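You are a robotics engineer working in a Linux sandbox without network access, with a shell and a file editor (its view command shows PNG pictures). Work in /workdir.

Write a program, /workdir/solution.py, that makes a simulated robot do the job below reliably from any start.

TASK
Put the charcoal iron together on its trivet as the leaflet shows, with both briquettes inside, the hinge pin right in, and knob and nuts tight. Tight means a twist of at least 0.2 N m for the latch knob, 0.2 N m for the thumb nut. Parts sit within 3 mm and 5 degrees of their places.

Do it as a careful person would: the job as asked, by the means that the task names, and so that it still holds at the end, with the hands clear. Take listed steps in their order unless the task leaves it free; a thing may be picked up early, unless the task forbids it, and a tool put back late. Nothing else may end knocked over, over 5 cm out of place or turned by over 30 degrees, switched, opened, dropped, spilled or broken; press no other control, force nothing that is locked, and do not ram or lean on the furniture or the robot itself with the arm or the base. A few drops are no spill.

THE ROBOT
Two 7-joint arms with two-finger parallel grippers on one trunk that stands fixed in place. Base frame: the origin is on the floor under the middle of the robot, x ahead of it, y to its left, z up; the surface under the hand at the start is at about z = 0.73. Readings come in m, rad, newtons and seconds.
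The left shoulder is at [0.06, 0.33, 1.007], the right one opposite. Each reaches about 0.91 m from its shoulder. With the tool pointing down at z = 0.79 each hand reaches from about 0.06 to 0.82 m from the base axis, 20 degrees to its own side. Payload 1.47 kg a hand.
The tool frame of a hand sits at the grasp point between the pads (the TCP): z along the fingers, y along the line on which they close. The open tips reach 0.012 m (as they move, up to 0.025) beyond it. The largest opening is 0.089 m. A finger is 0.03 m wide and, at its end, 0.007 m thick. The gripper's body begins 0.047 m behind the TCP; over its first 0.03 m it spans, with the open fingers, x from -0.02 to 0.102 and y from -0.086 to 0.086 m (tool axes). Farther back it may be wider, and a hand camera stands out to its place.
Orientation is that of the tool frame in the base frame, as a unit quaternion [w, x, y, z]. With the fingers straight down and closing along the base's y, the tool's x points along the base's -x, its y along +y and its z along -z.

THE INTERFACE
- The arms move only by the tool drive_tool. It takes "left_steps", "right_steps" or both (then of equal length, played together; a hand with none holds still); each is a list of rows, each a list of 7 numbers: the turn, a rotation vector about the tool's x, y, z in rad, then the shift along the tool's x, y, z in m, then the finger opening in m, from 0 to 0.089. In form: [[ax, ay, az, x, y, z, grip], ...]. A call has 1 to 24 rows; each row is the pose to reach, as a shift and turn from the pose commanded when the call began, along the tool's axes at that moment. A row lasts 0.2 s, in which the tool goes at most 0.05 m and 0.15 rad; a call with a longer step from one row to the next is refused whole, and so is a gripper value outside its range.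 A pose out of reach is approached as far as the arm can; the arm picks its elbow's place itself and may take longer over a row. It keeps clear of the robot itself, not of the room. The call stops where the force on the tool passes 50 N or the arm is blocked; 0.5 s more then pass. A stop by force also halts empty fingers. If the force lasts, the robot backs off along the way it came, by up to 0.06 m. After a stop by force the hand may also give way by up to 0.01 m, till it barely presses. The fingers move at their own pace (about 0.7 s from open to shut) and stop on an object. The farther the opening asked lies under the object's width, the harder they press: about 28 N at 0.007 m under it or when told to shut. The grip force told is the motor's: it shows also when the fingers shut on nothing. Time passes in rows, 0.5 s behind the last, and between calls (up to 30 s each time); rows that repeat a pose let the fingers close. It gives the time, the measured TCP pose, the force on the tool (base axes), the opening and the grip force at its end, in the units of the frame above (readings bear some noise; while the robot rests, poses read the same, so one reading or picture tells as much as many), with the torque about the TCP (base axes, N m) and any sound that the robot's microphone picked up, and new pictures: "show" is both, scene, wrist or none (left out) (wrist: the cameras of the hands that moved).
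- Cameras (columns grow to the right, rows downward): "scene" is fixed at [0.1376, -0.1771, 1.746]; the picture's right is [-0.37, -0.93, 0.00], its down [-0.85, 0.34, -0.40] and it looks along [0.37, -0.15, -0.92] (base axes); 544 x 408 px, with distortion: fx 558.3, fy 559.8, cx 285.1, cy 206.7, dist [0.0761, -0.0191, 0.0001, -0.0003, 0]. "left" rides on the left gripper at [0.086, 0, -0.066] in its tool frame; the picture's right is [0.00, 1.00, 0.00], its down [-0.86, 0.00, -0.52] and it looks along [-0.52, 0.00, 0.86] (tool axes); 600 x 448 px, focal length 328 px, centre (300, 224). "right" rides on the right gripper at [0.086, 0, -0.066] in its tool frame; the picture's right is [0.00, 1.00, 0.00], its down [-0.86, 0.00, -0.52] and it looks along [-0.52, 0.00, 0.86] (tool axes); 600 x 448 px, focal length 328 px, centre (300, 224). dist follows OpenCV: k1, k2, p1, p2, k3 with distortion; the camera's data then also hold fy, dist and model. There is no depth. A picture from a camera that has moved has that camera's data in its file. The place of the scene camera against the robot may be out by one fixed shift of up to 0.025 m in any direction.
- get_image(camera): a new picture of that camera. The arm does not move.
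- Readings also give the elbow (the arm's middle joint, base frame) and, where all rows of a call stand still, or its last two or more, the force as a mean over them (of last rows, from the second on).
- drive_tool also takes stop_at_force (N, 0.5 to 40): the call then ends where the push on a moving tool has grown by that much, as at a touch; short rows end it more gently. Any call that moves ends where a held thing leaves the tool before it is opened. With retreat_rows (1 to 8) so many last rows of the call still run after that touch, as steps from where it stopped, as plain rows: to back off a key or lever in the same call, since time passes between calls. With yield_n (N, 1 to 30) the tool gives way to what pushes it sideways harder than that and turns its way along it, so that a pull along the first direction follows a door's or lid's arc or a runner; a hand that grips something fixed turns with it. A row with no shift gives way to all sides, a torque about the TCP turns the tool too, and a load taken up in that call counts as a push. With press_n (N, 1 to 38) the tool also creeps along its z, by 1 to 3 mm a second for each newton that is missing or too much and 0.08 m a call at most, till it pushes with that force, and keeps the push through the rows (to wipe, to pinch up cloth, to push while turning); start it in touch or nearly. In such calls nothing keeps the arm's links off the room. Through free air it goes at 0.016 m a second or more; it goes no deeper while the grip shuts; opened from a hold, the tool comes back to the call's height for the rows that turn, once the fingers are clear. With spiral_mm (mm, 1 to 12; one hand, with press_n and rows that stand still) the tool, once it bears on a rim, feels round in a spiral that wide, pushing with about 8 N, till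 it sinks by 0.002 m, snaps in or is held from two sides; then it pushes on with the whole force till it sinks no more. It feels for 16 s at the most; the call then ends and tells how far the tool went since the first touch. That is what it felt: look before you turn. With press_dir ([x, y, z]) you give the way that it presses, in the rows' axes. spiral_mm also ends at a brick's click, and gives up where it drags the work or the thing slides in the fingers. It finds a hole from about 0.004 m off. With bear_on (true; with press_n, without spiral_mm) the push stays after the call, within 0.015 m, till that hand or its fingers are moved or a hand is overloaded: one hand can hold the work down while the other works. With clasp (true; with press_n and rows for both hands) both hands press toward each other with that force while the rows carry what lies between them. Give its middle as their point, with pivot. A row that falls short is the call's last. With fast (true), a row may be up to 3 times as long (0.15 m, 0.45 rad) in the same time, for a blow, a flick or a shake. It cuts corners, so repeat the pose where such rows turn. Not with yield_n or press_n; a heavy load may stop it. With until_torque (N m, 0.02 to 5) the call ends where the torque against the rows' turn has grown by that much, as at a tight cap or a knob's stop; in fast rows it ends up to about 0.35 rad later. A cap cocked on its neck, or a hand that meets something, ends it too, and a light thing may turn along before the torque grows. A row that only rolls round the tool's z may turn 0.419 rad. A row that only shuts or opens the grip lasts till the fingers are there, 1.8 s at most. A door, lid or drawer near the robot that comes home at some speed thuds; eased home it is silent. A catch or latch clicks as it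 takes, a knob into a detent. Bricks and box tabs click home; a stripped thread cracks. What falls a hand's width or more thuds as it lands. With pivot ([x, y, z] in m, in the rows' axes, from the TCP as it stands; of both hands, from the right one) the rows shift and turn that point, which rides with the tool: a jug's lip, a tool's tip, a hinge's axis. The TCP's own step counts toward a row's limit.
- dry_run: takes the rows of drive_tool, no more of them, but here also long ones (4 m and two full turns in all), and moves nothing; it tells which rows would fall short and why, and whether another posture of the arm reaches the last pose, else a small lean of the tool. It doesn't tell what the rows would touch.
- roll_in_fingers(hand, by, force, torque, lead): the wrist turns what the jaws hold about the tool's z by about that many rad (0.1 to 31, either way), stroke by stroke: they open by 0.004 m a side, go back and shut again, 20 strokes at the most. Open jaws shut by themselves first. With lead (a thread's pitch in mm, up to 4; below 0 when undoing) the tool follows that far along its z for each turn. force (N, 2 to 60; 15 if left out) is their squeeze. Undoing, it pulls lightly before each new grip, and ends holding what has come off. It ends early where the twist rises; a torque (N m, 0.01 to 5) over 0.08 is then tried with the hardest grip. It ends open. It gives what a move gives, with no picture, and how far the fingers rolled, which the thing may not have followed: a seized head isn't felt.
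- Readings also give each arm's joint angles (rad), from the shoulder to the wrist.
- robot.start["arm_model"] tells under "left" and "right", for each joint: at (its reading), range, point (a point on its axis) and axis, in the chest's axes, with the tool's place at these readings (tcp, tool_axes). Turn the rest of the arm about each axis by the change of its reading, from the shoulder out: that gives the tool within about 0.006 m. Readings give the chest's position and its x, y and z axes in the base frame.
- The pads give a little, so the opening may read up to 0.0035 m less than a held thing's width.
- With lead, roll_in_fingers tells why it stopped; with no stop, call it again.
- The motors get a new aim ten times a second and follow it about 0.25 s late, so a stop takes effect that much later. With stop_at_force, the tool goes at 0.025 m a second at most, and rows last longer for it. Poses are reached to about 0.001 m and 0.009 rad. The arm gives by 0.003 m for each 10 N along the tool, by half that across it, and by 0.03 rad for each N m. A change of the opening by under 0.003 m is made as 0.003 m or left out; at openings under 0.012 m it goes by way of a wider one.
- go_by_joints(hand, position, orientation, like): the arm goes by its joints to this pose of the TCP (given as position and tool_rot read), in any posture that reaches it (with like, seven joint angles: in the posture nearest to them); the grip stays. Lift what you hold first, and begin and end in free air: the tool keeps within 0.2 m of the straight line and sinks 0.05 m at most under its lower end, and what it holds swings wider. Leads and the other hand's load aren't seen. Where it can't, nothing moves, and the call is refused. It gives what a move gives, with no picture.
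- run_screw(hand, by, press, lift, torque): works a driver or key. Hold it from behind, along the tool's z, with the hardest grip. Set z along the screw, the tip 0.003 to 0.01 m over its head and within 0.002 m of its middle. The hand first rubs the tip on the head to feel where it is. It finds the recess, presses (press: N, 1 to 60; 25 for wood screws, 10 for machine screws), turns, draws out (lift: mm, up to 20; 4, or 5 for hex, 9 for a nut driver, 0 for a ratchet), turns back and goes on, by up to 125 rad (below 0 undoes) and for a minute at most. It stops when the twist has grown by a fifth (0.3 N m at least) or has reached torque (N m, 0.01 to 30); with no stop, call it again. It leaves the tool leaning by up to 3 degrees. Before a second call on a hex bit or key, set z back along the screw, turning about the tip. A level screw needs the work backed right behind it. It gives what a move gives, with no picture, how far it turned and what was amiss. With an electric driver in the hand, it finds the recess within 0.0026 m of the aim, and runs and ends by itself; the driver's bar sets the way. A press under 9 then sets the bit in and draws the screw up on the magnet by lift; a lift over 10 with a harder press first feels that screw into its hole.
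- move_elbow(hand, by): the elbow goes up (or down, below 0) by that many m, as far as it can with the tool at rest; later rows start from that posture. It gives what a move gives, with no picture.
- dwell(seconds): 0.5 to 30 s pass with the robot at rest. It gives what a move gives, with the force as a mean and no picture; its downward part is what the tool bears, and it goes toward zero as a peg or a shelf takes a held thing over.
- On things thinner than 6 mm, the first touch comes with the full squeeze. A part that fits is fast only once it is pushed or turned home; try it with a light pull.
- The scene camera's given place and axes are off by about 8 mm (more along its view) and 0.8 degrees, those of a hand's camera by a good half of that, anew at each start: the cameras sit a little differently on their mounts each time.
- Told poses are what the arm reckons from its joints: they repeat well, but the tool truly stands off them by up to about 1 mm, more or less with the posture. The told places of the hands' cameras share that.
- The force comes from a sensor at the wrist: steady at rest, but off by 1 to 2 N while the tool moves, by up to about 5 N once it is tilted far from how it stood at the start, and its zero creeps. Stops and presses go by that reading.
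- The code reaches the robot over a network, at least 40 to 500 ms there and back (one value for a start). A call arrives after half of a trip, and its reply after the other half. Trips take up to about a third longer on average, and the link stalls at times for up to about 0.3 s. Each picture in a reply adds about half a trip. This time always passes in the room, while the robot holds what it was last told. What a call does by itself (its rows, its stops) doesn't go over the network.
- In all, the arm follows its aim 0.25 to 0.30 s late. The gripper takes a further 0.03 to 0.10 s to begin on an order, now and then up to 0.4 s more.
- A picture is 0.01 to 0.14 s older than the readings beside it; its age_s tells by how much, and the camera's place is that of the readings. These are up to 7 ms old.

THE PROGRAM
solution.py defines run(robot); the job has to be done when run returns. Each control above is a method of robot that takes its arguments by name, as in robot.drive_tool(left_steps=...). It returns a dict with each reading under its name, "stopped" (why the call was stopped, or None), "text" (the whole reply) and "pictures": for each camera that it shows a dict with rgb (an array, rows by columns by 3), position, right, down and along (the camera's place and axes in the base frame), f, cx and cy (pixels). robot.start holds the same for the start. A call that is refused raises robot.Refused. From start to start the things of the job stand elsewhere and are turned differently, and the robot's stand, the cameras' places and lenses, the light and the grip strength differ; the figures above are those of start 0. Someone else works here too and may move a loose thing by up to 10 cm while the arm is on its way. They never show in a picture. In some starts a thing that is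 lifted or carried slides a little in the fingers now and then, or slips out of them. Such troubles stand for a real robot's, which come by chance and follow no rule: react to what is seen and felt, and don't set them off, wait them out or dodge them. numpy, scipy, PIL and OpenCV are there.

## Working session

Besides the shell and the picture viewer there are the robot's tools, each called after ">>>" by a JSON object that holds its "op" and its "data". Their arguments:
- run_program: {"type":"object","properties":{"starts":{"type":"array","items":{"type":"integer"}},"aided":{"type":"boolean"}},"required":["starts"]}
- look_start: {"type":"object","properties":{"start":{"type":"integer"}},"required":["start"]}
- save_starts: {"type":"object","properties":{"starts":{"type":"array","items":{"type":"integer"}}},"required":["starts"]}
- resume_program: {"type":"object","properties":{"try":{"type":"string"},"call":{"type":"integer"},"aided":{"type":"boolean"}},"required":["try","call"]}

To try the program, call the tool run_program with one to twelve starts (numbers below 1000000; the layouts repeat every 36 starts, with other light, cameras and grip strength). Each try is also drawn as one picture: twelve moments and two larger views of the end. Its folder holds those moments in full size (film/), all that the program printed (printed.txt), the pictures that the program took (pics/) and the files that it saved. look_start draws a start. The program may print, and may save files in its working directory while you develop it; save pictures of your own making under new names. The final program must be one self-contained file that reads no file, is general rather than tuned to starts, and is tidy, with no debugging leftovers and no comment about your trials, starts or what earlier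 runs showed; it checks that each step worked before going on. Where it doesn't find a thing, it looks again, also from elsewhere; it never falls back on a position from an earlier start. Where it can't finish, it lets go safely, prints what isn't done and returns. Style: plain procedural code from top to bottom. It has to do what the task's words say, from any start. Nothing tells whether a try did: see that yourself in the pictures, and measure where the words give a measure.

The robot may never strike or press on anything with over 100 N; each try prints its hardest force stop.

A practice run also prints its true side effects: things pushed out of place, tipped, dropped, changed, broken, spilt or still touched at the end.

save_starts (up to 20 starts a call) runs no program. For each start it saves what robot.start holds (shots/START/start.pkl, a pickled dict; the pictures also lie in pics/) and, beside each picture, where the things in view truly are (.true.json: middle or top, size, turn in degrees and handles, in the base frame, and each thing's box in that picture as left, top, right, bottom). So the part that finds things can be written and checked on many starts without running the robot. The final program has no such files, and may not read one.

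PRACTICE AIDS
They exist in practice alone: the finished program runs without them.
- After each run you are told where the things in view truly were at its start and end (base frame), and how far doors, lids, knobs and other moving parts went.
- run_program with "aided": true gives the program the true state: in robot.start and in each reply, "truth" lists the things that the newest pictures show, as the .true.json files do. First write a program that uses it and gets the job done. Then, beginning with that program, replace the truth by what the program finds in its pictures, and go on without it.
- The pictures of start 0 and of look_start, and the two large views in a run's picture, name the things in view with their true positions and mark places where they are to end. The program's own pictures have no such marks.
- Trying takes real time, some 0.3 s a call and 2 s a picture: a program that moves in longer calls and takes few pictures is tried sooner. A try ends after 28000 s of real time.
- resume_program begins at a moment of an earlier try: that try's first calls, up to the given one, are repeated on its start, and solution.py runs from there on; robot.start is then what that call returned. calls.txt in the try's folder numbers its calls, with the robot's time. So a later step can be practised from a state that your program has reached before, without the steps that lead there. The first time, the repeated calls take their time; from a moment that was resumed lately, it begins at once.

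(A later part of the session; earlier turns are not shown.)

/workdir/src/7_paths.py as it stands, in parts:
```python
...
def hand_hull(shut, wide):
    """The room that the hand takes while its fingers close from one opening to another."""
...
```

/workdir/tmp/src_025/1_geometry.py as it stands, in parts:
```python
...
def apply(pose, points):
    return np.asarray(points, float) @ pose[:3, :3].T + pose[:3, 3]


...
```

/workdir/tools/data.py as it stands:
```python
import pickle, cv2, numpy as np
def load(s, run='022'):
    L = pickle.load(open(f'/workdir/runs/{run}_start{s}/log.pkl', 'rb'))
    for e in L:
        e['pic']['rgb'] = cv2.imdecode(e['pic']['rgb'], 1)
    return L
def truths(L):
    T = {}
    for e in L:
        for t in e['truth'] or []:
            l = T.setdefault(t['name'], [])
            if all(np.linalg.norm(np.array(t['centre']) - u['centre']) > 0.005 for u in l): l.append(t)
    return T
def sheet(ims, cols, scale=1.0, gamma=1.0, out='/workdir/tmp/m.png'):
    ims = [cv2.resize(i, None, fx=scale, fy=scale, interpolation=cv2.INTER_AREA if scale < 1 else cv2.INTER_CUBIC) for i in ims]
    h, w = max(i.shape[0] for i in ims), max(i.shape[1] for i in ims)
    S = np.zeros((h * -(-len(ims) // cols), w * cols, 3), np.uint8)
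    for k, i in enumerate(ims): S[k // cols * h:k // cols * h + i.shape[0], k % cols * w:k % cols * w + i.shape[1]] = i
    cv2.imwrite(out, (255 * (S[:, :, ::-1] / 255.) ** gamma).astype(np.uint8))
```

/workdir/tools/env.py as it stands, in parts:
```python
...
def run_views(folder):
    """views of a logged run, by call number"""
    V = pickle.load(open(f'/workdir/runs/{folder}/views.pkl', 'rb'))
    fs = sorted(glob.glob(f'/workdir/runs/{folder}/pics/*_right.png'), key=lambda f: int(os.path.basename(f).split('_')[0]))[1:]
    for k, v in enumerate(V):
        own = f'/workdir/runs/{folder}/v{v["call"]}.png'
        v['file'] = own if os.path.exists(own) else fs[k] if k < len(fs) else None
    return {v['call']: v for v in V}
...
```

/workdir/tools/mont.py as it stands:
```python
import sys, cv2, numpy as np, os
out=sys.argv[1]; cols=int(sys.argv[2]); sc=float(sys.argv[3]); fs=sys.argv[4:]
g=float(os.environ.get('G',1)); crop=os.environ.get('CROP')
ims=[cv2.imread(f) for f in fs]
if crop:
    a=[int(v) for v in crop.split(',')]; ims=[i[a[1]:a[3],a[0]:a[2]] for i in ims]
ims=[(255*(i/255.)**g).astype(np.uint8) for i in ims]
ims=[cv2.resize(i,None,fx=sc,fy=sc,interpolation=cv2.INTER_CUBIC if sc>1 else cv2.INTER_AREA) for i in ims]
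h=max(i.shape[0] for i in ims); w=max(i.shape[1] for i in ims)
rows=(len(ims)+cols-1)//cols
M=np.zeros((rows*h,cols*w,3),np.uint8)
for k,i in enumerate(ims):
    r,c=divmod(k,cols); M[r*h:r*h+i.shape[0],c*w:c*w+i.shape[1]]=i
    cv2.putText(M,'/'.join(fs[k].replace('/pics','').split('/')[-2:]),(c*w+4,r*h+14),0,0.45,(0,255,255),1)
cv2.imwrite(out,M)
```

```bash
cd /workdir; sed -n '/==== 5/,$p' runs/027_start9/trace.txt | grep -v "sight_iron\|  sight ->\|[0-9] sight ->" | cut -c1-165 | awk '/slow|undo/{gsub(/ +/," "); printf "%s%s;", ($3=="undo"?"U":""), $5" "$7" "$9; next} {print}' | cut -c1-900
```

```text
 167   343 carry_out ==== 5 knob
 167   343 plan_grip -> knob tool [ 420.  -588.5  756.7] y214.8 t0.0 hold [-6.  -0.  27.9] lean 0.0 side -0.0
 178   364 pick_up -> w26.4 hold [-6.   0.  27.9] lean 0.0 side 0.0
 179   365 measure_hold -> [-6.7 -0.  28.1] lean -0.7 side -0.0 s0.65 err [ 0.1 -0.4 -1. ] dy-0.5 truetilt 0
 179   365 set_down start
 183   377 feel -> 5.7 F [ 0.2 -0.3  0.7]
 184   378 let_go F [-0.1  0.  -0.4] T -0.02
 186   381 plan_grip -> knob tool [ 381.2 -180.3  756.5] y210.0 t0.0 hold [ 0.  -0.  27.9] lean 0.0 side -0.0
 196   399 pick_up -> w26.4 hold [-0.2 -0.  28.1] lean 0.0 side 0.0
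 197   400 measure_hold -> [-0.7  0.  28.2] lean -0.7 side -0.0 s0.76 err [-0.1 -0.  -1.3] dy-0.1 truetilt 0
 201   409 measure_hold -> [-1.1  0.  28.4] lean -1.0 side -0.0 s0.70 err [ 0.6 -0.4 -1.6] dy-0.1 truetilt 1
 203   413 measure_hold -> [-1.4  0.  28.2] lean -2.5 side -0.0 s0.83 err [ 0.6 -0.8 -0.9] dy-0.0 truetilt 1
 205   418 work_in -> short 0.0 calls 2 moved [-0.2  0.2 -6.7]
 207   422 feel -> 3.0 F [ 0.2 -0.1  0.2]
58.5 0.22 54.0;55.6 0.16 54.0;52.4 0.19 54.0;49.5 0.07 54.0; 318   588 turn_home -> yaw 50 rest -0.01: 0.23 0.17 0.20 0.08
90.3 0.26 50.0;87.2 0.24 50.0;84.2 0.22 50.0;81.1 0.18 50.0;78.2 0.18 50.0;75.0 0.12 50.0;71.8 0.10 50.0;68.8 0.04 50.0;66.0 0.14 50.0;63.3 0.24 50.0;60.4 0.29 49.0; 332   607 turn_home -> yaw 60 rest -0.02: 0.23 0.17 0.20 0.08 0.28 0.26 0.24 0.20 0.20 0.14 0.12 0.06 0.16 0.26 0.31
 332   607 let_go F [0.  0.4 2.6] T 0.29
 334   609 carry_out ==== 6 pillar
 334   609 plan_grip -> pillar tool [ 405.5 -359.8  790. ] y147.3 t0.0 hold [ 0. -0. 61.] lean 0.0 side -0.0
 344   630 pick_up -> w18.0 hold [ 0.   0.  60.5] lean 0.0 side 0.0
 345   631 measure_hold -> [-0.   0.  60.5] lean -0.5 side -0.0 s0.76 err [ 0.7  0.1 -1.4] dy0.2 truetilt 0
 349   640 measure_hold -> [-0.1  0.  60.4] lean -0.6 side -0.0 s1.12 err [ 0.2  0.3 -0.7] dy-0.1 truetilt 1
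 351   643 measure_hold -> [-0.2  0.  60.4] lean -0.6 side -0.0 s1.12 err [ 0.6  0.  -1.2] dy-0.1 truetilt 1
 354   650 work_in -> short 0.0 calls 3 moved [-0.4  0.3 -7.9]
 357   659 work_in -> short 0.0 calls 3 moved [  0.7  -0.2 -89.2]
 359   662 feel -> 5.4 F [0.4 0.1 0.2]
 359   662 lower -> 0.4
 359   662 let_go F [0.4 0.1 0.2] T -0.01
 361   665 carry_out ==== 7 pillar
 361   665 plan_grip -> pillar tool [ 345.6 -329.6  789.9] y180.1 t0.0 hold [ 0. -0. 61.] lean 0.0 side -0.0
 371   685 pick_up -> w18.0 hold [-0.6  0.  60.9] lean 0.0 side 0.0
 372   686 measure_hold -> [-0.6  0.  60.9] lean -0.3 side -0.0 s0.87 err [ 0.1  0.1 -1.9] dy0.2 truetilt 0
 376   694 measure_hold -> [-0.5  0.1 60.6] lean -0.5 side -0.0 s0.95 err [-0.8 -0.7 -1.1] dy-0.4 truetilt 0
 378   697 measure_hold -> [-0.6  0.1 60.7] lean -0.5 side -0.0 s0.96 err [ 0.1 -0.8 -1.3] dy-0.5 truetilt 0
 381   704 work_in -> short 0.0 calls 3 moved [ 0.1  0.3 -7.9]
 384   714 work_in -> short 0.0 calls 3 moved [  0.7  -0.  -89.4]
 386   717 feel -> 5.1 F [ 0.  -0.4  0.1]
 386   717 lower -> 0.1
 386   717 let_go F [ 0.  -0.4  0.1] T -0.01
 388   719 carry_out ==== 8 handle
 388   719 plan_grip -> handle tool [ 367.2 -476.2  760.4] y246.2 t0.0 hold [ 0.  -0.  31.8] lean 0.0 side -0.0
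 394   731 sight SETBACK it isn't where it was
 394   731 search for handle
 406   754 search -> handle [ 403.1 -557.2  728.4] y-109.9 t0.0 s0.96 err [ 0.1 -0.2 -1.6] dy0.1 truetilt 0 lacking: 
 406   754 plan_grip -> handle tool [ 403.1 -557.2  760.2] y70.1 t0.0 hold [ 0.  -0.  31.8] lean 0.0 side -0.0
 413   771 feel -> 39.8 F [0.1 0.9 0.1]
 414   772 pick_up SETBACK the hand met something
 414   772 plan_grip -> handle tool [ 402.7 -557.8  760.8] y250.0 t0.0 hold [ 0.   0.  31.8] lean 0.0 side 0.0
 425   794 pick_up -> w27.9 hold [ 0.3  0.  31.7] lean 0.0 side 0.0
 426   795 measure_hold -> [ 0.3  0.1 31.7] lean -0.1 side -0.0 s0.71 err [-0.3  0.2 -1. ] dy0.1 truetilt 0
 431   806 measure_hold -> [ 0.2  0.1 31.7] lean -0.2 side 0.0 s0.63 err [ 0.3 -0.7 -1.3] dy0.0 truetilt 0
 433   809 measure_hold -> [ 0.3 -0.2 31.5] lean -0.2 side 0.0 s0.79 err [ 0.7 -0.2 -1.2] dy0.3 truetilt 0
 436   816 work_in -> short 0.0 calls 3 moved [ 0.3 -0.2 -7.8]
 447   830 work_in -> short 0.0 calls 11 moved [  0.3  -0.1 -33.4]
 449   833 feel -> 5.2 F [ 0.   0.2 -0.2]
 449   833 lower -> 0.2
 449   833 let_go F [ 0.   0.2 -0.2] T -0.03
 451   836 carry_out ==== 9 nut
 451   836 plan_grip -> nut tool [ 555.  -479.1  766.1] y109.4 t0.0 hold [ 0.  -0.  29.9] lean 0.0 side 0.0
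 461   855 pick_up -> w26.0 hold [ 0.1 -0.  29.7] lean 0.0 side 0.0
 462   856 measure_hold -> [ 0.2 -0.  30. ] lean 0.6 side -0.0 s0.97 err [-0.3 -0.3 -0.9] dy-0.3 truetilt 0
 467   866 measure_hold -> [ 0.1  0.  30.2] lean 1.1 side 0.0 s0.77 err [ 0.2 -0.4 -0.9] dy0.3 truetilt 1
 469   870 measure_hold -> [ 0.1  0.1 30.6] lean 2.8 side 0.0 s0.80 err [ 0.3 -1.2 -1.9] dy-0.1 truetilt 1
 471   875 work_in -> short 0.0 calls 2 moved [-0.1  0.2 -6.9]
 473   879 feel -> 3.3 F [-0.2 -0.2  0. ]
224.0 0.14 178.0;221.1 0.26 178.0;218.4 0.27 176.0;215.4 0.30 175.0; 533   990 turn_home -> yaw 215 rest -0.02: 0.16 0.28 0.29 0.32
 533   990 let_go F [-0.6  0.  -3.3] T 0.3
 535   993 carry_out ==== 10 nut
 535   993 plan_grip -> nut tool [ 504.2 -463.   764. ] y90.9 t0.0 hold [ 0.  -0.  27.9] lean 0.0 side -0.0
 546  1015 pick_up -> w26.4 hold [-0.6  0.  28.4] lean 0.0 side 0.0
 547  1016 measure_hold -> [-0.4  0.  28.6] lean 0.4 side -0.0 s0.95 err [ 0.4 -0.6 -1. ] dy-0.4 truetilt 0
 552  1026 measure_hold -> [-0.8  0.1 29.2] lean 1.4 side -0.0 s0.89 err [-0.1 -1.1 -1.8] dy-0.4 truetilt 1
 554  1030 measure_hold -> [-1.7  0.1 30.2] lean 1.6 side -0.0 s1.01 err [-0.9 -1.8 -2.6] dy-0.4 truetilt 2
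 556  1036 work_in -> short 0.0 calls 2 moved [-0.2 -0.5 -7.2]
 558  1040 feel -> 2.2 F [-0.2 -0.5  0.2]
205.1 0.15 43.0;202.3 0.27 43.0;199.1 0.07 42.0;196.2 0.23 42.0;193.0 0.17 42.0;189.9 0.10 42.0;186.9 0.06 42.0;184.0 -0.01 42.0;180.9 0.09 42.0;178.2 0.19 42.0;175.2 0.30 42.0; 625  1158 turn_home -> yaw 175 rest -0.02: 0.17 0.29 0.09 0.25 0.19 0.12 0.08 0.01 0.11 0.21 0.32
 625  1158 let_go F [-0.2 -0.2 -0.2] T 0.3
 629  1163 withdraw -> FINAL grate [ 1.2 -2.1 -1.3] dy0.5 truetilt 0 handle [ 0.2 -1.7 -1.3] dy0.5 truetilt 0 lid [ 0.1 -0.2 -1.3] dy0.5 truetilt 0 nut [ 0.7 -0.8 -1
U0.0  ;U151.0 -0.36 42.0;U152.7 -0.36 44.0;U154.0 -0.09 45.0;U155.7 -0.04 47.0;U157.5 -0.25 49.0;U158.9 -0.01 50.0;U160.2 -0.25 51.0;U161.9 -0.01 53.0;U163.3 -0.07 54.0;U164.9 -0.14 56.0;U166.3 -0.03 58.0;U167.8 0.03 59.0;U169.3 -0.05 61.0;U170.9 0.04 63.0; 646  1187 let_go F [-0.3  0.   0.1] T 0.04
 648  1190 END cpu 41
```

```bash
cd /workdir && sed -n '/==== 8/,$p' runs/027_start1/trace.txt | head -22 | cut -c1-165; n=$(grep "==== 8" runs/027_start1/trace.txt | awk '{print $1}'); sed -n "$((n+1)),$((n+17))p" runs/027_start1/moves.txt | cut -c1-190; grep -A14 take_stock runs/027_start1/trace.txt | cut -c1-100 | head -3
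```

```text
 365   883 carry_out ==== 8 handle
 365   883 plan_grip -> handle tool [ 542.3 -575.   766.8] y167.0 t38.8 hold [-18.5   0.   33.4] lean -35.0 side 0.0
 367   889 sight -> [ 545.8 -582.8  729.2] y177.5 t0.0 s1.07 err [ 0.8  0.2 -0.8] dy-0.5 truetilt 0
 369   893 sight -> [ 545.8 -582.9  729.2] y177.4 t0.0 s1.07 err [ 0.8  0.1 -0.8] dy-0.6 truetilt 0
 371   899 sight -> [ 546.  -582.9  729.2] y177.5 t0.0 s0.98 err [ 1.   0.1 -0.8] dy-0.5 truetilt 0
 374   904 feel -> 30.2 F [0.3 1.  0.6]
 375   906 pick_up SETBACK the hand met something
 375   906 plan_grip -> handle tool [ 534.7 -576.   761.6] y161.8 t61.6 hold [-22.3   0.   27.3] lean -60.0 side 0.0
 377   910 sight -> [ 546.  -582.9  729.3] y177.6 t0.0 s1.00 err [ 1.   0.1 -0.7] dy-0.4 truetilt 0
 378   913 STOPPED stopped in row 5 (right hand): the arm was blocked (forearm on something outside); the commanded pose is now the measured one fetch/pick_up/travel
 378   913 pick_up SETBACK stopped in row 5 (right hand): the arm was blocked (forearm on something outside); the commanded pose is now the measured one
 378   913 plan_grip -> handle tool [ 533.1 -575.4  762.7] y161.9 t61.6 hold [-22.3   0.   29.3] lean -60.0 side 0.0
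 379   915 ELBOW now 101
 381   918 sight -> [ 545.6 -583.2  729.2] y177.6 t0.0 s0.97 err [ 0.6 -0.2 -0.8] dy-0.4 truetilt 0
 382   920 ELBOW now 94
 383   922 STOPPED stopped in row 5 (right hand): the arm was blocked (forearm on something outside); the commanded pose is now the measured one fetch/pick_up/travel
 383   922 pick_up SETBACK stopped in row 5 (right hand): the arm was blocked (forearm on something outside); the commanded pose is now the measured one
 383   922 plan_grip -> handle tool [ 532.6 -575.6  762.5] y161.9 t61.6 hold [-22.3   0.   29.3] lean -60.0 side 0.0
 384   924 ELBOW now 143
 386   927 sight -> [ 545.8 -583.1  729.3] y177.6 t0.0 s1.00 err [ 0.8 -0.1 -0.7] dy-0.4 truetilt 0
 387   929 ELBOW now 83
 388   933 STOPPED stopped in row 5 (right hand): the arm was blocked (forearm on something outside); the commanded pose is now the measured one fetch/pick_up/travel
366 888.0 fetch/pick_up/travel 18 [ 491.9 -489.7  844.1] y167.0 t38.7 F [0.3 0.3 0. ] T [-0.06, 0.12, -0.08] w41.9 0.2 el11/244 
367 889.4 fetch/pick_up/take_view 1 [ 492.  -489.5  844.3] y167.0 t38.7 F [ 0.4  0.3 -0.1] T [-0.07, 0.12, -0.08] w41.9 0.1 el12/244 
368 892.2 fetch/pick_up/travel 7 [ 494.7 -546.1  836.6] y166.9 t39.0 F [0.3 0.4 0. ] T [-0.07, 0.12, -0.09] w41.9 0.0 el11/221 
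369 893.4 fetch/pick_up/take_view 1 [ 494.6 -546.   836.7] y166.9 t39.0 F [0.4 0.3 0.2] T [-0.05, 0.15, -0.08] w41.9 0.0 el11/221 
370 897.4 fetch/pick_up/feel/move 12 [ 521.3 -562.5  797.6] y167.0 t38.8 F [0.2 0.4 0.5] T [-0.05, 0.13, -0.09] w41.9 0.1 el19/194 
371 898.7 fetch/pick_up/take_view 1 [ 521.4 -562.5  797.7] y167.0 t38.8 F [0.2 0.3 0.5] T [-0.03, 0.14, -0.08] w41.9 0.2 el19/194 
372 900.5 fetch/pick_up/move 2 [ 526.3 -564.6  791.1] y166.9 t38.9 F [0.5 1.4 0.5] T [-0.15, 0.13, -0.1] w41.9 0.1 el17/193 
373 902.3 fetch/pick_up/feel/move 12 [ 527.1 -565.2  789.2] y166.8 t39.0 F [-0.6  2.2  0. ] T [-0.13, 0.07, -0.15] w41.9 0.1 el18/193 stopped in row 3 (right hand): the force on the tool cha
374 903.8 fetch/pick_up/feel/move 11 [ 527.6 -564.8  789.9] y166.3 t39.3 F [0.3 1.  0.6] T [-0.07, 0.14, -0.1] w41.9 0.2 el19/192 stopped in row 2 (right hand): the force on the tool changed
375 905.9 fetch/pick_up/back_off/move 5 [ 503.5 -550.7  824.4] y167.0 t38.8 F [0.  0.  0.4] T [-0.01, 0.11, -0.04] w41.9 0.1 el13/212 
376 908.9 fetch/pick_up/travel 8 [ 456.5 -490.6  821.8] y162.2 t61.4 F [0.3 0.5 0.1] T [-0.06, 0.14, -0.11] w41.9 0.0 el85/176 
377 910.3 fetch/pick_up/take_view 1 [ 456.5 -490.6  821.9] y162.2 t61.5 F [0.1 0.5 0.2] T [-0.06, 0.12, -0.1] w41.9 0.0 el85/176 
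378 913.4 fetch/pick_up/travel 7 [ 458.8 -491.7  825.9] y163.0 t61.3 F [0.5 0.4 0.3] T [-0.05, 0.17, -0.11] w41.9 0.2 el144/126 the right forearm leant on something, up to 40 N|stops so far:
379 915.1 fetch/pick_up/travel 0 [ 458.9 -491.5  826. ] y163.1 t61.4 F [0.3 0.2 0.3] T [-0.03, 0.14, -0.07] w41.9 0.1 el101/162 stops so far: 1
380 917.1 fetch/pick_up/travel 5 [ 455.1 -489.   822.8] y162.0 t61.6 F [0.1 0.2 0. ] T [-0.03, 0.1, -0.07] w41.9 0.0 el109/156 stops so far: 1
381 918.4 fetch/pick_up/take_view 1 [ 455.1 -489.1  822.8] y162.0 t61.6 F [0.  0.4 0. ] T [-0.04, 0.08, -0.07] w41.9 0.1 el109/156 stops so far: 1
382 920.3 fetch/pick_up/travel 0 [ 455.2 -489.1  823. ] y162.0 t61.6 F [ 0.1 -0.1  0.3] T [-0.01, 0.14, -0.03] w41.9 0.1 el94/168 stops so far: 1
  32    94 take_stock -> table 729.1 side -602 clar 1.00 mount [ 0.1 -0.8  7. ] [-0.3  0.   0. ]
      body [ 509.9 -154.6  746.1] y-90.0 t0.0 1.05
      trivet [ 509.9 -154.6  746.1] y-90.0 t0.0 0.00
```

```bash
cd /workdir && sed -n "407,414p" runs/027_start9/moves.txt | cut -c1-175; grep take_stock runs/027_start9/trace.txt; cat > tmp/q.py <<'E'
exec(open('/workdir/tools/env.py').read())
import pickle
for run,calls in (('027_start9',(408,410)),('027_start1',(369,371))):
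    V=run_views(run)
    for k in calls:
        v=V[k]; p=apply(v['tool'],hand_hull(0,42)['points']); i=p[:,1].argmin(); print(run,k,p[i],hand_hull(0,42)['points'][i], v['file'])
E
python3 tmp/q.py;  grep -n -i "wall" runs/013*/printed.txt runs/023*/printed.txt | head -5; G=0.7 python3 tools/mont.py tmp/m.png 3 1 runs/027_start1/film/$(ls runs/027_start1/film | tail -3 | head -1) $(python3 -c "
exec(open('/workdir/tools/env.py').read())
print(run_views('027_start1')[371]['file'], run_views('027_start9')[408]['file'])")
```

```text
407 763.2 fetch/pick_up/travel 20 [ 356.4 -540.6  875.6] y70.0 t0.3 F [-0.2 -0.1 -0.1] T [0.02, -0.01, 0.0] w41.6 0.0 el-12/342 
408 764.3 fetch/pick_up/travel 2 [ 356.1 -540.2  875.5] y70.2 t0.3 F [-0.4  0.1 -0.3] T [0.0, -0.05, 0.01] w41.6 0.1 el-12/342 
409 765.1 fetch/pick_up/take_view 1 [ 356.5 -540.2  874.4] y70.2 t0.3 F [-0.3  0.2 -0.5] T [-0.02, -0.04, 0.0] w41.6 0.0 el-11/341 
410 767.2 fetch/pick_up/travel 7 [ 401.3 -558.6  851.2] y70.0 t0.8 F [0.5 2.1 0.6] T [-0.2, 0.07, 0.0] w41.6 0.1 el-1/299 
411 768.0 fetch/pick_up/take_view 1 [ 401.2 -558.6  851.2] y70.0 t0.8 F [0.2 2.4 0.3] T [-0.23, 0.02, -0.02] w41.6 0.0 el-1/299 
412 769.6 fetch/pick_up/feel/move 12 [ 401.1 -558.5  841. ] y70.0 t0.7 F [-0.1 -0.2 -0.1] T [0.04, 0.0, 0.0] w41.6 0.0 el0/294 stopped in row 4 (right hand): the force on the 
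413 770.6 fetch/pick_up/feel/move 10 [ 402.3 -558.9  840.6] y70.0 t0.6 F [0.1 0.9 0.1] T [-0.1, 0.0, 0.01] w41.6 0.1 el1/293 stopped in row 2 (right hand): the force on the to
414 772.2 fetch/pick_up/back_off/move 5 [ 401.6 -558.9  885.4] y70.0 t0.7 F [ 0.1  1.5 -0.3] T [-0.08, 0.02, -0.03] w41.6 0.2 el-5/313 
  33    75 take_stock -> table 728.6 side -655 clar 0.91 mount [-1.9  0.1 -4.9] [-0.4 -0.2  0.6]
runs/023_start1/printed.txt:1:wall [ 543.2 -554.3  890.1] yaw -90 [-0.4 -1.3 -0.5] [-0.838, 0.314, 0.44, 1.902, -0.157, 0.962, -1.906] stretch 173 stopped in row 20 (right hand): the force on the tool changed by as much as was asked; the commanded pose now lies on the row's line, as far along as the tool got
runs/023_start1/printed.txt:2:wall [ 440.3 -560.1  890.3] yaw -90 [0.1 0.5 0.3] [-0.887, 0.012, 0.344, 2.264, -0.009, 0.862, -2.11] stretch 259 stopped in row 19 (right hand): the force on the tool changed by as much as was asked; the commanded pose now lies on the row's line, as far along as the tool got
runs/023_start1/printed.txt:3:wall [ 644.3 -544.1  891.2] yaw -89 [0.1 0.2 0.1] [-0.654, 0.621, 0.407, 1.447, -0.255, 1.126, -1.794] stretch 87 stopped in row 18 (right hand): the arm was blocked; the commanded pose is now the measured one
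runs/023_start1/printed.txt:4:wall [ 542.8 -549.9  820.2] yaw -89 [0.4 0.  0. ] [-0.791, 0.422, 0.387, 1.97, -0.206, 0.791, -1.881] stretch 190 stopped in row 20 (right hand): the arm was blocked (forearm on something outside); the commanded pose is now the measured one
runs/023_start1/printed.txt:5:wall [ 539.3 -528.4  820.7] yaw -180 [-0.5  1.   0.6] [-0.515, 0.36, 0.129, 2.028, -0.066, 0.759, -0.342] stretch 202 stopped in row 12 (right hand): the force on the tool changed by as much as was asked; the commanded pose now lies on the row's line, as far along as the tool gotTraceback (most recent call last):
  File "/workdir/tmp/q.py", line 6, in <module>
    v=V[k]; p=apply(v['tool'],hand_hull(0,42)['points']); i=p[:,1].argmin(); print(run,k,p[i],hand_hull(0,42)['points'][i], v['file'])
      ~^^^
KeyError: 408
Traceback (most recent call last):
  File "<string>", line 3, in <module>
    print(run_views('027_start1')[371]['file'], run_views('027_start9')[408]['file'])
                                                ~~~~~~~~~~~~~~~~~~~~~~~^^^^^
KeyError: 408
```

View /workdir/tmp/m.png

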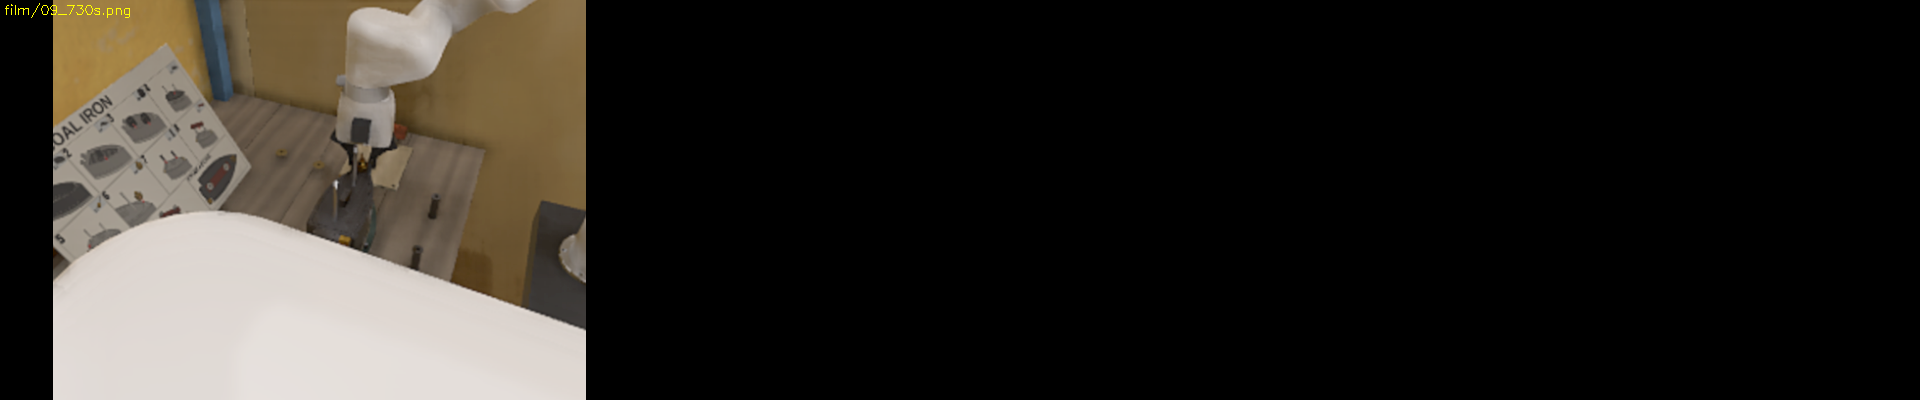

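```bash
cd /workdir && ls && wc -l src/*.py dev/*.py && cat src/5_motion.py src/7_paths.py
```

```text
dev
pics
runs
shots
solution.py
src
start0
tmp
tools
   135 src/1_geometry.py
    78 src/2_shapes.py
   174 src/3_vision.py
    73 src/4_search.py
   143 src/5_motion.py
   163 src/6_finding.py
   192 src/7_paths.py
   212 src/8_grips.py
   243 src/9_job.py
    59 dev/a1.py
    34 dev/a10.py
    18 dev/a2.py
    15 dev/a3.py
    26 dev/a4.py
    13 dev/a5.py
    25 dev/a6.py
    23 dev/a7.py
    24 dev/a8.py
    14 dev/a9.py
    38 dev/ah.py
    57 dev/base.py
    28 dev/c1.py
    35 dev/dbg.py
    14 dev/e1.py
    40 dev/e2.py
    57 dev/e3.py
    18 dev/e4.py
    22 dev/e5.py
    39 dev/kin.py
   107 dev/log.py
   174 dev/motion.py
    49 dev/shapes0.py
    23 dev/undo.py
    16 dev/w1.py
  2381 total


# ------------------------------------------------------------------ moving the arm

class Setback(Exception):
    """A step went wrong in a way that a fresh try may mend."""


def call(name, **arguments):
    try:
        STATE['reply'] = getattr(STATE['robot'], name)(**arguments)
    except STATE['robot'].Refused as refusal:
        raise Setback(str(refusal))
    return STATE['reply']


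def tool_pose(hand='right'):
    w, x, y, z = STATE['reply'][hand + '_tool_rot']
    return pose_of(1000 * np.array(STATE['reply'][hand + '_position']), Rotation.from_quat([x, y, z, w]).as_rotvec(degrees=True))


def force():
    return np.array(STATE['reply']['right_contact_force'], float)


def twist():
    return STATE['reply']['right_ft_torque'][2]


def opening():
    return 1000 * STATE['reply']['right_grip_width']


def pointing_down(position, yaw, lean=0.0):
    """A tool pose with the camera on the side opposite to yaw; lean swings the fingers toward yaw."""
    return moved(*position) @ turned(z=yaw) @ turned(y=180 - lean)


def yaw_of(tool):
    return heading(tool[:3, 1]) - 90


def between(start, goal, share):
    pose = pose_of(turn=share * turn_of(goal @ inverse(start))) @ start
    pose[:3, 3] = start[:3, 3] + share * (goal[:3, 3] - start[:3, 3])
    return pose


def row_of(change, width):
    return [float(value) for value in (*np.radians(turn_of(change)), *change[:3, 3] / 1000, np.clip(width, 0, 89) / 1000)]


def track(aim, anchored):
    """Keep the estimate of the commanded pose, from which all rows count, in step with the readings."""
    error = inverse(aim) @ tool_pose()
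    astray = length(error[:3, 3]) > 1.5 or length(turn_of(error)) > 0.9
    STATE['aim'] = between(aim, tool_pose(), 1.0 if STATE['reply']['stopped'] else 0.0 if anchored else 1.0 if astray else 0.25)


def drive(poses, widths=None, anchored=False, **options):
    """Go through the poses, one row each; tells whether a stop that was asked for ended the move.

    anchored says that the fingers hold something fixed, which draws the tool off its commanded pose.
    """
    rows = list(zip(poses, widths or [STATE['width']] * len(poses)))
    for first in range(0, len(rows), 20):
        part = rows[first:first + 20]
        reply = call('drive_tool', right_steps=[row_of(inverse(STATE['aim']) @ pose, width) for pose, width in part], **options)
        STATE['width'] = part[-1][1]
        track(part[-1][0], anchored)
        if STATE['held'] and opening() < 0.5 * GRIPS[STATE['held']['name']]['width']:
            STATE['held'].update(lost=True, pose=tool_pose() @ STATE['hold'])
            STATE['held'] = None
            raise Setback('it slipped out of the fingers')
        if reply['stopped']:
            if 'stop_at_force' in options or 'until_torque' in options:
                return True
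            raise Setback(reply['stopped'])
    return False


def line(start, goal, step):
    count = int(max(length(goal[:3, 3] - start[:3, 3]) / step, length(turn_of(goal @ inverse(start))) / 8.2)) + 1
    return [between(start, goal, k / count) for k in range(1, count + 1)]


def move(goal, step=30.0, rest=1, **options):
    return drive(line(STATE['aim'], goal, step) + [goal] * rest, **options)


def shift(by, **options):
    return move(moved(*by) @ STATE['aim'], **options)


def feel(goal, limit, step=5.0):
    """Go toward the pose till something pushes back twice at one spot; returns how far short of it the tool is."""
    short = np.inf
    while move(goal, step=step, stop_at_force=limit):
        before, short = short, length(goal[:3, 3] - tool_pose()[:3, 3])
        if before - short < 0.8:
            return short
    return 0.0


def set_grip(width):
    drive([STATE['aim']] * 3, [width] * 3)
    return opening()


def rolls(pose, angle, step=21.0):
    count = int(np.ceil(abs(angle) / step))
    return [pose @ turned(z=angle * k / count) for k in range(1, count + 1)]


def stretch(tool):
    """How much of the arm's length from shoulder to wrist a tool pose leaves unused."""
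    model = STATE['model']
    points = 1000 * np.array(model['point'])
    wrist = (points[5] - 1000 * np.array(model['tcp'])) @ np.array(model['tool_axes']).T
    shoulder = apply(inverse(tool), STATE['shoulder'])
    span = np.hypot(length(shoulder[:2]) - length(wrist[:2]), shoulder[2] - wrist[2])
    return length(points[3] - points[1]) + length(points[5] - points[3]) - span


def wrist_roll(tool):
    """Degrees by which the last joint stands off the middle of its range."""
    return wrap(yaw_of(tool) - heading(apply(tool, (0, 0, -247)) - STATE['shoulder']) - 180)


def take_view():
    """A picture of the hand camera with the arm at rest."""
    drive([STATE['aim']], show='wrist')
    view = view_of(STATE['reply']['pictures']['right'], tool_pose(), opening())
    view['blockers'] = [(SHAPES[STATE['held']['name']], tool_pose() @ STATE['hold'])] if STATE['held'] else []
    return view


def begin(robot):
    model = robot.start['arm_model']['right']
    STATE.update(robot=robot, reply=robot.start, model=model, mount=GIVEN_MOUNT, width=89.0, held=None, things=[],
                 table=730.0, side=-np.inf, area=None, clarity=0.8,
                 shoulder=1000 * (np.array(robot.start['chest position']) + model['point'][0]))
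    STATE['aim'] = tool_pose()


# ------------------------------------------------------------------ getting about

WRIST, WRIST_ROOM, OVERHANG, MAP_CELL = (0, 0, -247), 66.0, 14.0, 5


@functools.cache
def hand_hull(shut, wide):
    """The room that the hand takes while its fingers close from one opening to another."""
    tip, inner, outer = finger_reach(shut), shut / 2, wide / 2
    finger = [block((-16, 16), (inner, outer + 7), (tip - 37, tip)), block((-8, 8), (inner, outer + 14), (tip - 45, tip - 10)),
              np.vstack([block((-19, 19), (inner, outer + out), [tip - back]) for back, out in ((85, 42), (58, 34), (32, 16))])]
    stalk = np.vstack([block((25, 50), (-9, 9), [-150]), block((74, 98), (-9, 9), [-76])])
    return shape_of([apply(turned(z=side), piece) for side in (0, 180) for piece in finger]
                    + [block((-20, 20), (-55, 55), (-77, -47)), block((-38, 38), (-55, 55), (-150, -77)),
                       lathe([(48, -290), (48, -150)], 8), block((70, 102), (-16, 16), (-82, -50)), stalk], 7)


def wall_gap(tool, hull):
    """How far the hand and the forearm keep from the wall that stands beside the table."""
    return min(apply(tool, hull['points'])[:, 1].min() + OVERHANG, apply(tool, WRIST)[1] - WRIST_ROOM) - STATE['side']


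def crowding(pose, shape, ignored=()):
    """A cost for how near a shape comes to the things known; endless where it would touch one."""
    gaps = []
    for thing in known():
        if all(thing is not other for other in ignored) and length(middle_of(thing['name'], thing['pose']) - pose[:3, 3]) < 330:
            other, relative = SHAPES[thing['name']], inverse(thing['pose']) @ pose
            gaps += [distance_to(other, apply(relative, shape['points'])).min(),
                     distance_to(shape, apply(inverse(relative), other['points'])).min()]
    return np.inf if min(gaps, default=1) < 1 else (np.maximum(7 - np.array(gaps), 0) ** 2).sum() / 20


def strain(tool, hull):
    """A cost for an awkward tool pose, endless where it can't be taken; the camera should stay over ground that is known."""
    slack, roll, tilt = stretch(tool), abs(wrist_roll(tool)), 180 - tilt_of(tool)
    if slack < 4 or roll > 158 or tilt > 63 or wall_gap(tool, hull) < 0 or apply(tool, hull['points'])[:, 2].min() < STATE['table'] + 1:
        return np.inf
    astray = -cv2.pointPolygonTest(STATE['area'], tuple(apply(tool, (102, 0, -66))[:2]), True)
    return max(25 - slack, 0) / 8 + (roll / 130) ** 4 + 0.02 * tilt + 0.015 * max(astray, 0)


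def cheapest(options, further):
    """Of (cost, option) pairs, the option that is cheapest once its further cost is added; None if none will do."""
    least, best = np.inf, None
    for cost, option in sorted(options, key=lambda pair: pair[0]):
        if cost >= least:
            break
        cost += further(option)
        if cost < least:
            least, best = cost, option
    return best


def within_bounds(tool):
    """The pose, drawn in as far as the arm's reach and the wall demand."""
    inward = unit((STATE['shoulder'] - tool[:3, 3]) * (1, 1, 0))
    for _ in range(200):
        if stretch(tool) >= 4:
            break
        tool = moved(*inward) @ tool
    return moved(y=max(-wall_gap(tool, hand_hull(0, round(opening()))), 0)) @ tool


def ground():
    """A map of the height to keep: clear of the things known, and higher where the table hasn't been searched."""
    def paint(points, height):
        cv2.fillConvexPoly(heights, cv2.convexHull(np.int32((points[:, :2] - low) / MAP_CELL)), float(height))

    def disc(radius):
        return cv2.getStructuringElement(cv2.MORPH_ELLIPSE, (2 * radius // MAP_CELL + 1,) * 2)

    low, high = np.array(WORKSPACE)
    heights = np.full((high - low)[::-1] // MAP_CELL, STATE['table'] + 85, np.float32)
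    if STATE['area'] is not None:
        paint(STATE['area'][:, 0], STATE['table'] + 15)
        heights = cv2.erode(heights, disc(65))
    pieces = [apply(thing['pose'], corners) for thing in STATE['things'] if thing is not STATE['held'] for corners in SHAPES[thing['name']]['corners']]
    for corners in sorted(pieces, key=lambda corners: corners[:, 2].max()):
        paint(corners, max(corners[:, 2].max(), STATE['table'] + 15))
    return cv2.dilate(heights, disc(25)) + 15


def least_height(tool, heights):
    """The lowest z at which the hand and what it holds pass over the map."""
    points = hand_hull(0, round(max(opening(), STATE['width'])))['points']
    if STATE['held']:
        points = np.vstack([points, apply(STATE['hold'], SHAPES[STATE['held']['name']]['points'])])
    points = apply(tool, points)
    columns, rows = np.clip((points[:, :2] - WORKSPACE[0]) // MAP_CELL, 0, np.array(heights.shape[::-1]) - 1).astype(int).T
    return tool[2, 3] + (heights[rows, columns] - points[:, 2]).max()


def aloft(tool):
    return moved(z=max(least_height(tool, ground()) - tool[2, 3], 0)) @ tool


def sweep(start, goal):
    """Poses on a straight line along which the wrist rolls the way that its range allows."""
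    swing = wrap(heading(apply(goal, WRIST) - STATE['shoulder']) - heading(apply(start, WRIST) - STATE['shoulder']))
    swing += wrist_roll(goal) - wrist_roll(start)
    unswung = moved(*goal[:3, 3]) @ turned(z=-swing) @ pose_of(turn=turn_of(goal))
    angle = abs(swing) + length(turn_of(unswung @ inverse(start)))
    shares = np.linspace(0, 1, int(max(length(goal[:3, 3] - start[:3, 3]) / 22, angle / 8)) + 2)
    poses = [between(start, unswung, share) for share in shares]
    for share, pose in zip(shares, poses):
        pose[:3, :3] = turned(z=swing * share)[:3, :3] @ pose[:3, :3]
    return [within_bounds(pose) for pose in poses]


def elbow_swing():
    """How far the elbow stands out to the right of the upright plane through shoulder and wrist."""
    outward = unit(np.cross(apply(tool_pose(), WRIST) - STATE['shoulder'], UP))
    return (1000 * np.array(STATE['reply']['right_elbow']) - STATE['shoulder']) @ outward


def travel(goal, width=None):
    """Go to the pose by a way that rises over what stands between and comes down only past it.

    The fingers take the new opening once they have risen.
    """
    if elbow_swing() > 90:
        call('move_elbow', hand='right', by=0.2)
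        track(STATE['aim'], False)
    before, STATE['width'] = STATE['width'], width or STATE['width']
    poses, heights = sweep(STATE['aim'], goal), ground()
    least = [least_height(pose, heights) for pose in poses]
    zs = [max(pose[2, 3], *least[max(k - 1, 0):k + 2]) for k, pose in enumerate(poses)]
    way = [moved(z=min(max(zs[:k + 1]), max(zs[k:])) - pose[2, 3]) @ pose for k, pose in enumerate(poses)]
    rise = line(STATE['aim'], way[0], 30)
    onward = [pose for start, end in zip(way[:1] + way + way[-1:], way + way[-1:] + poses[-1:]) for pose in line(start, end, 30)]
    drive([within_bounds(pose) for pose in rise + onward], [before] * len(rise) + [STATE['width']] * len(onward))


def park_left_arm():
    change = inverse(tool_pose('left')) @ moved(350, 350, 1100) @ pose_of(turn=turn_of(tool_pose('left')))
    call('drive_tool', left_steps=[row_of(between(np.eye(4), change, k / 16), 89) for k in range(1, 17)])


def scan(xs, ys):
    """Pictures from over a grid of places, at changing finger openings; straight down where that doesn't fold the arm."""
    views = []
    for row, y in enumerate(ys):
        for x in xs[::(-1) ** row]:
            travel(pointing_down((x, y, STATE['table'] + 240), 180, -min((x - 300) / 4, 31)), (89, 60, 30)[len(views) % 3])
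            views.append(take_view())
    return views


def survey():
    """Calibrate the camera and find the iron's body and the parts round it."""
    park_left_arm()
    views = scan((360, 460, 600), (-460, -290, -120, 50))
    calibrate_mount(views)
    find_body(views)
    if lacking('body'):
        views += scan((390, 530), (-30, -200, -380))
        find_body(views)
    if lacking('body'):
        raise Setback("the iron's body isn't to be seen")
    near = []
    for yaw in (270, 180, 90):
        travel(pointing_down(apply(thing_named('body')['pose'], (88, 0, 183)), yaw), 40)
        near.append(take_view())
    calibrate_mount(views + near, known(), sweeps=())
    take_stock(views)
    if any(map(lacking, GRIPS)):
        search()


def search():
    """Look for the lacking parts round where they were last, then over the whole table from two other grids."""
    x, y, _ = middle_of('body', thing_named('body')['pose'])
    grids = [(x + np.array([-120, -10, 110]) + dx, y + np.array([-220, -70, 80, 230]) + dy) for dx, dy in ((0, 0), (-45, 70))]
    for thing in [thing for thing in STATE['things'] if thing.get('lost')][:1]:
        grids.insert(0, (thing['pose'][0, 3] + np.array([-100, 10]), thing['pose'][1, 3] + np.array([-80, 0, 80])))
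    views = []
    for xs, ys in grids:
        views = views[-6:] + scan(fitted_into(xs, 350, x + 130), fitted_into(ys, STATE['side'] + 110, y + 300))
        find_anywhere(views)
        if not any(map(lacking, GRIPS)):
            return


def fitted_into(values, low, high):
    return np.linspace(min(max(values[0], low), high - 80), max(min(values[-1], high), low + 80), len(values))


def loose(name):
    return [thing for thing in known() if thing['name'] == name and not thing.get('placed')]
```

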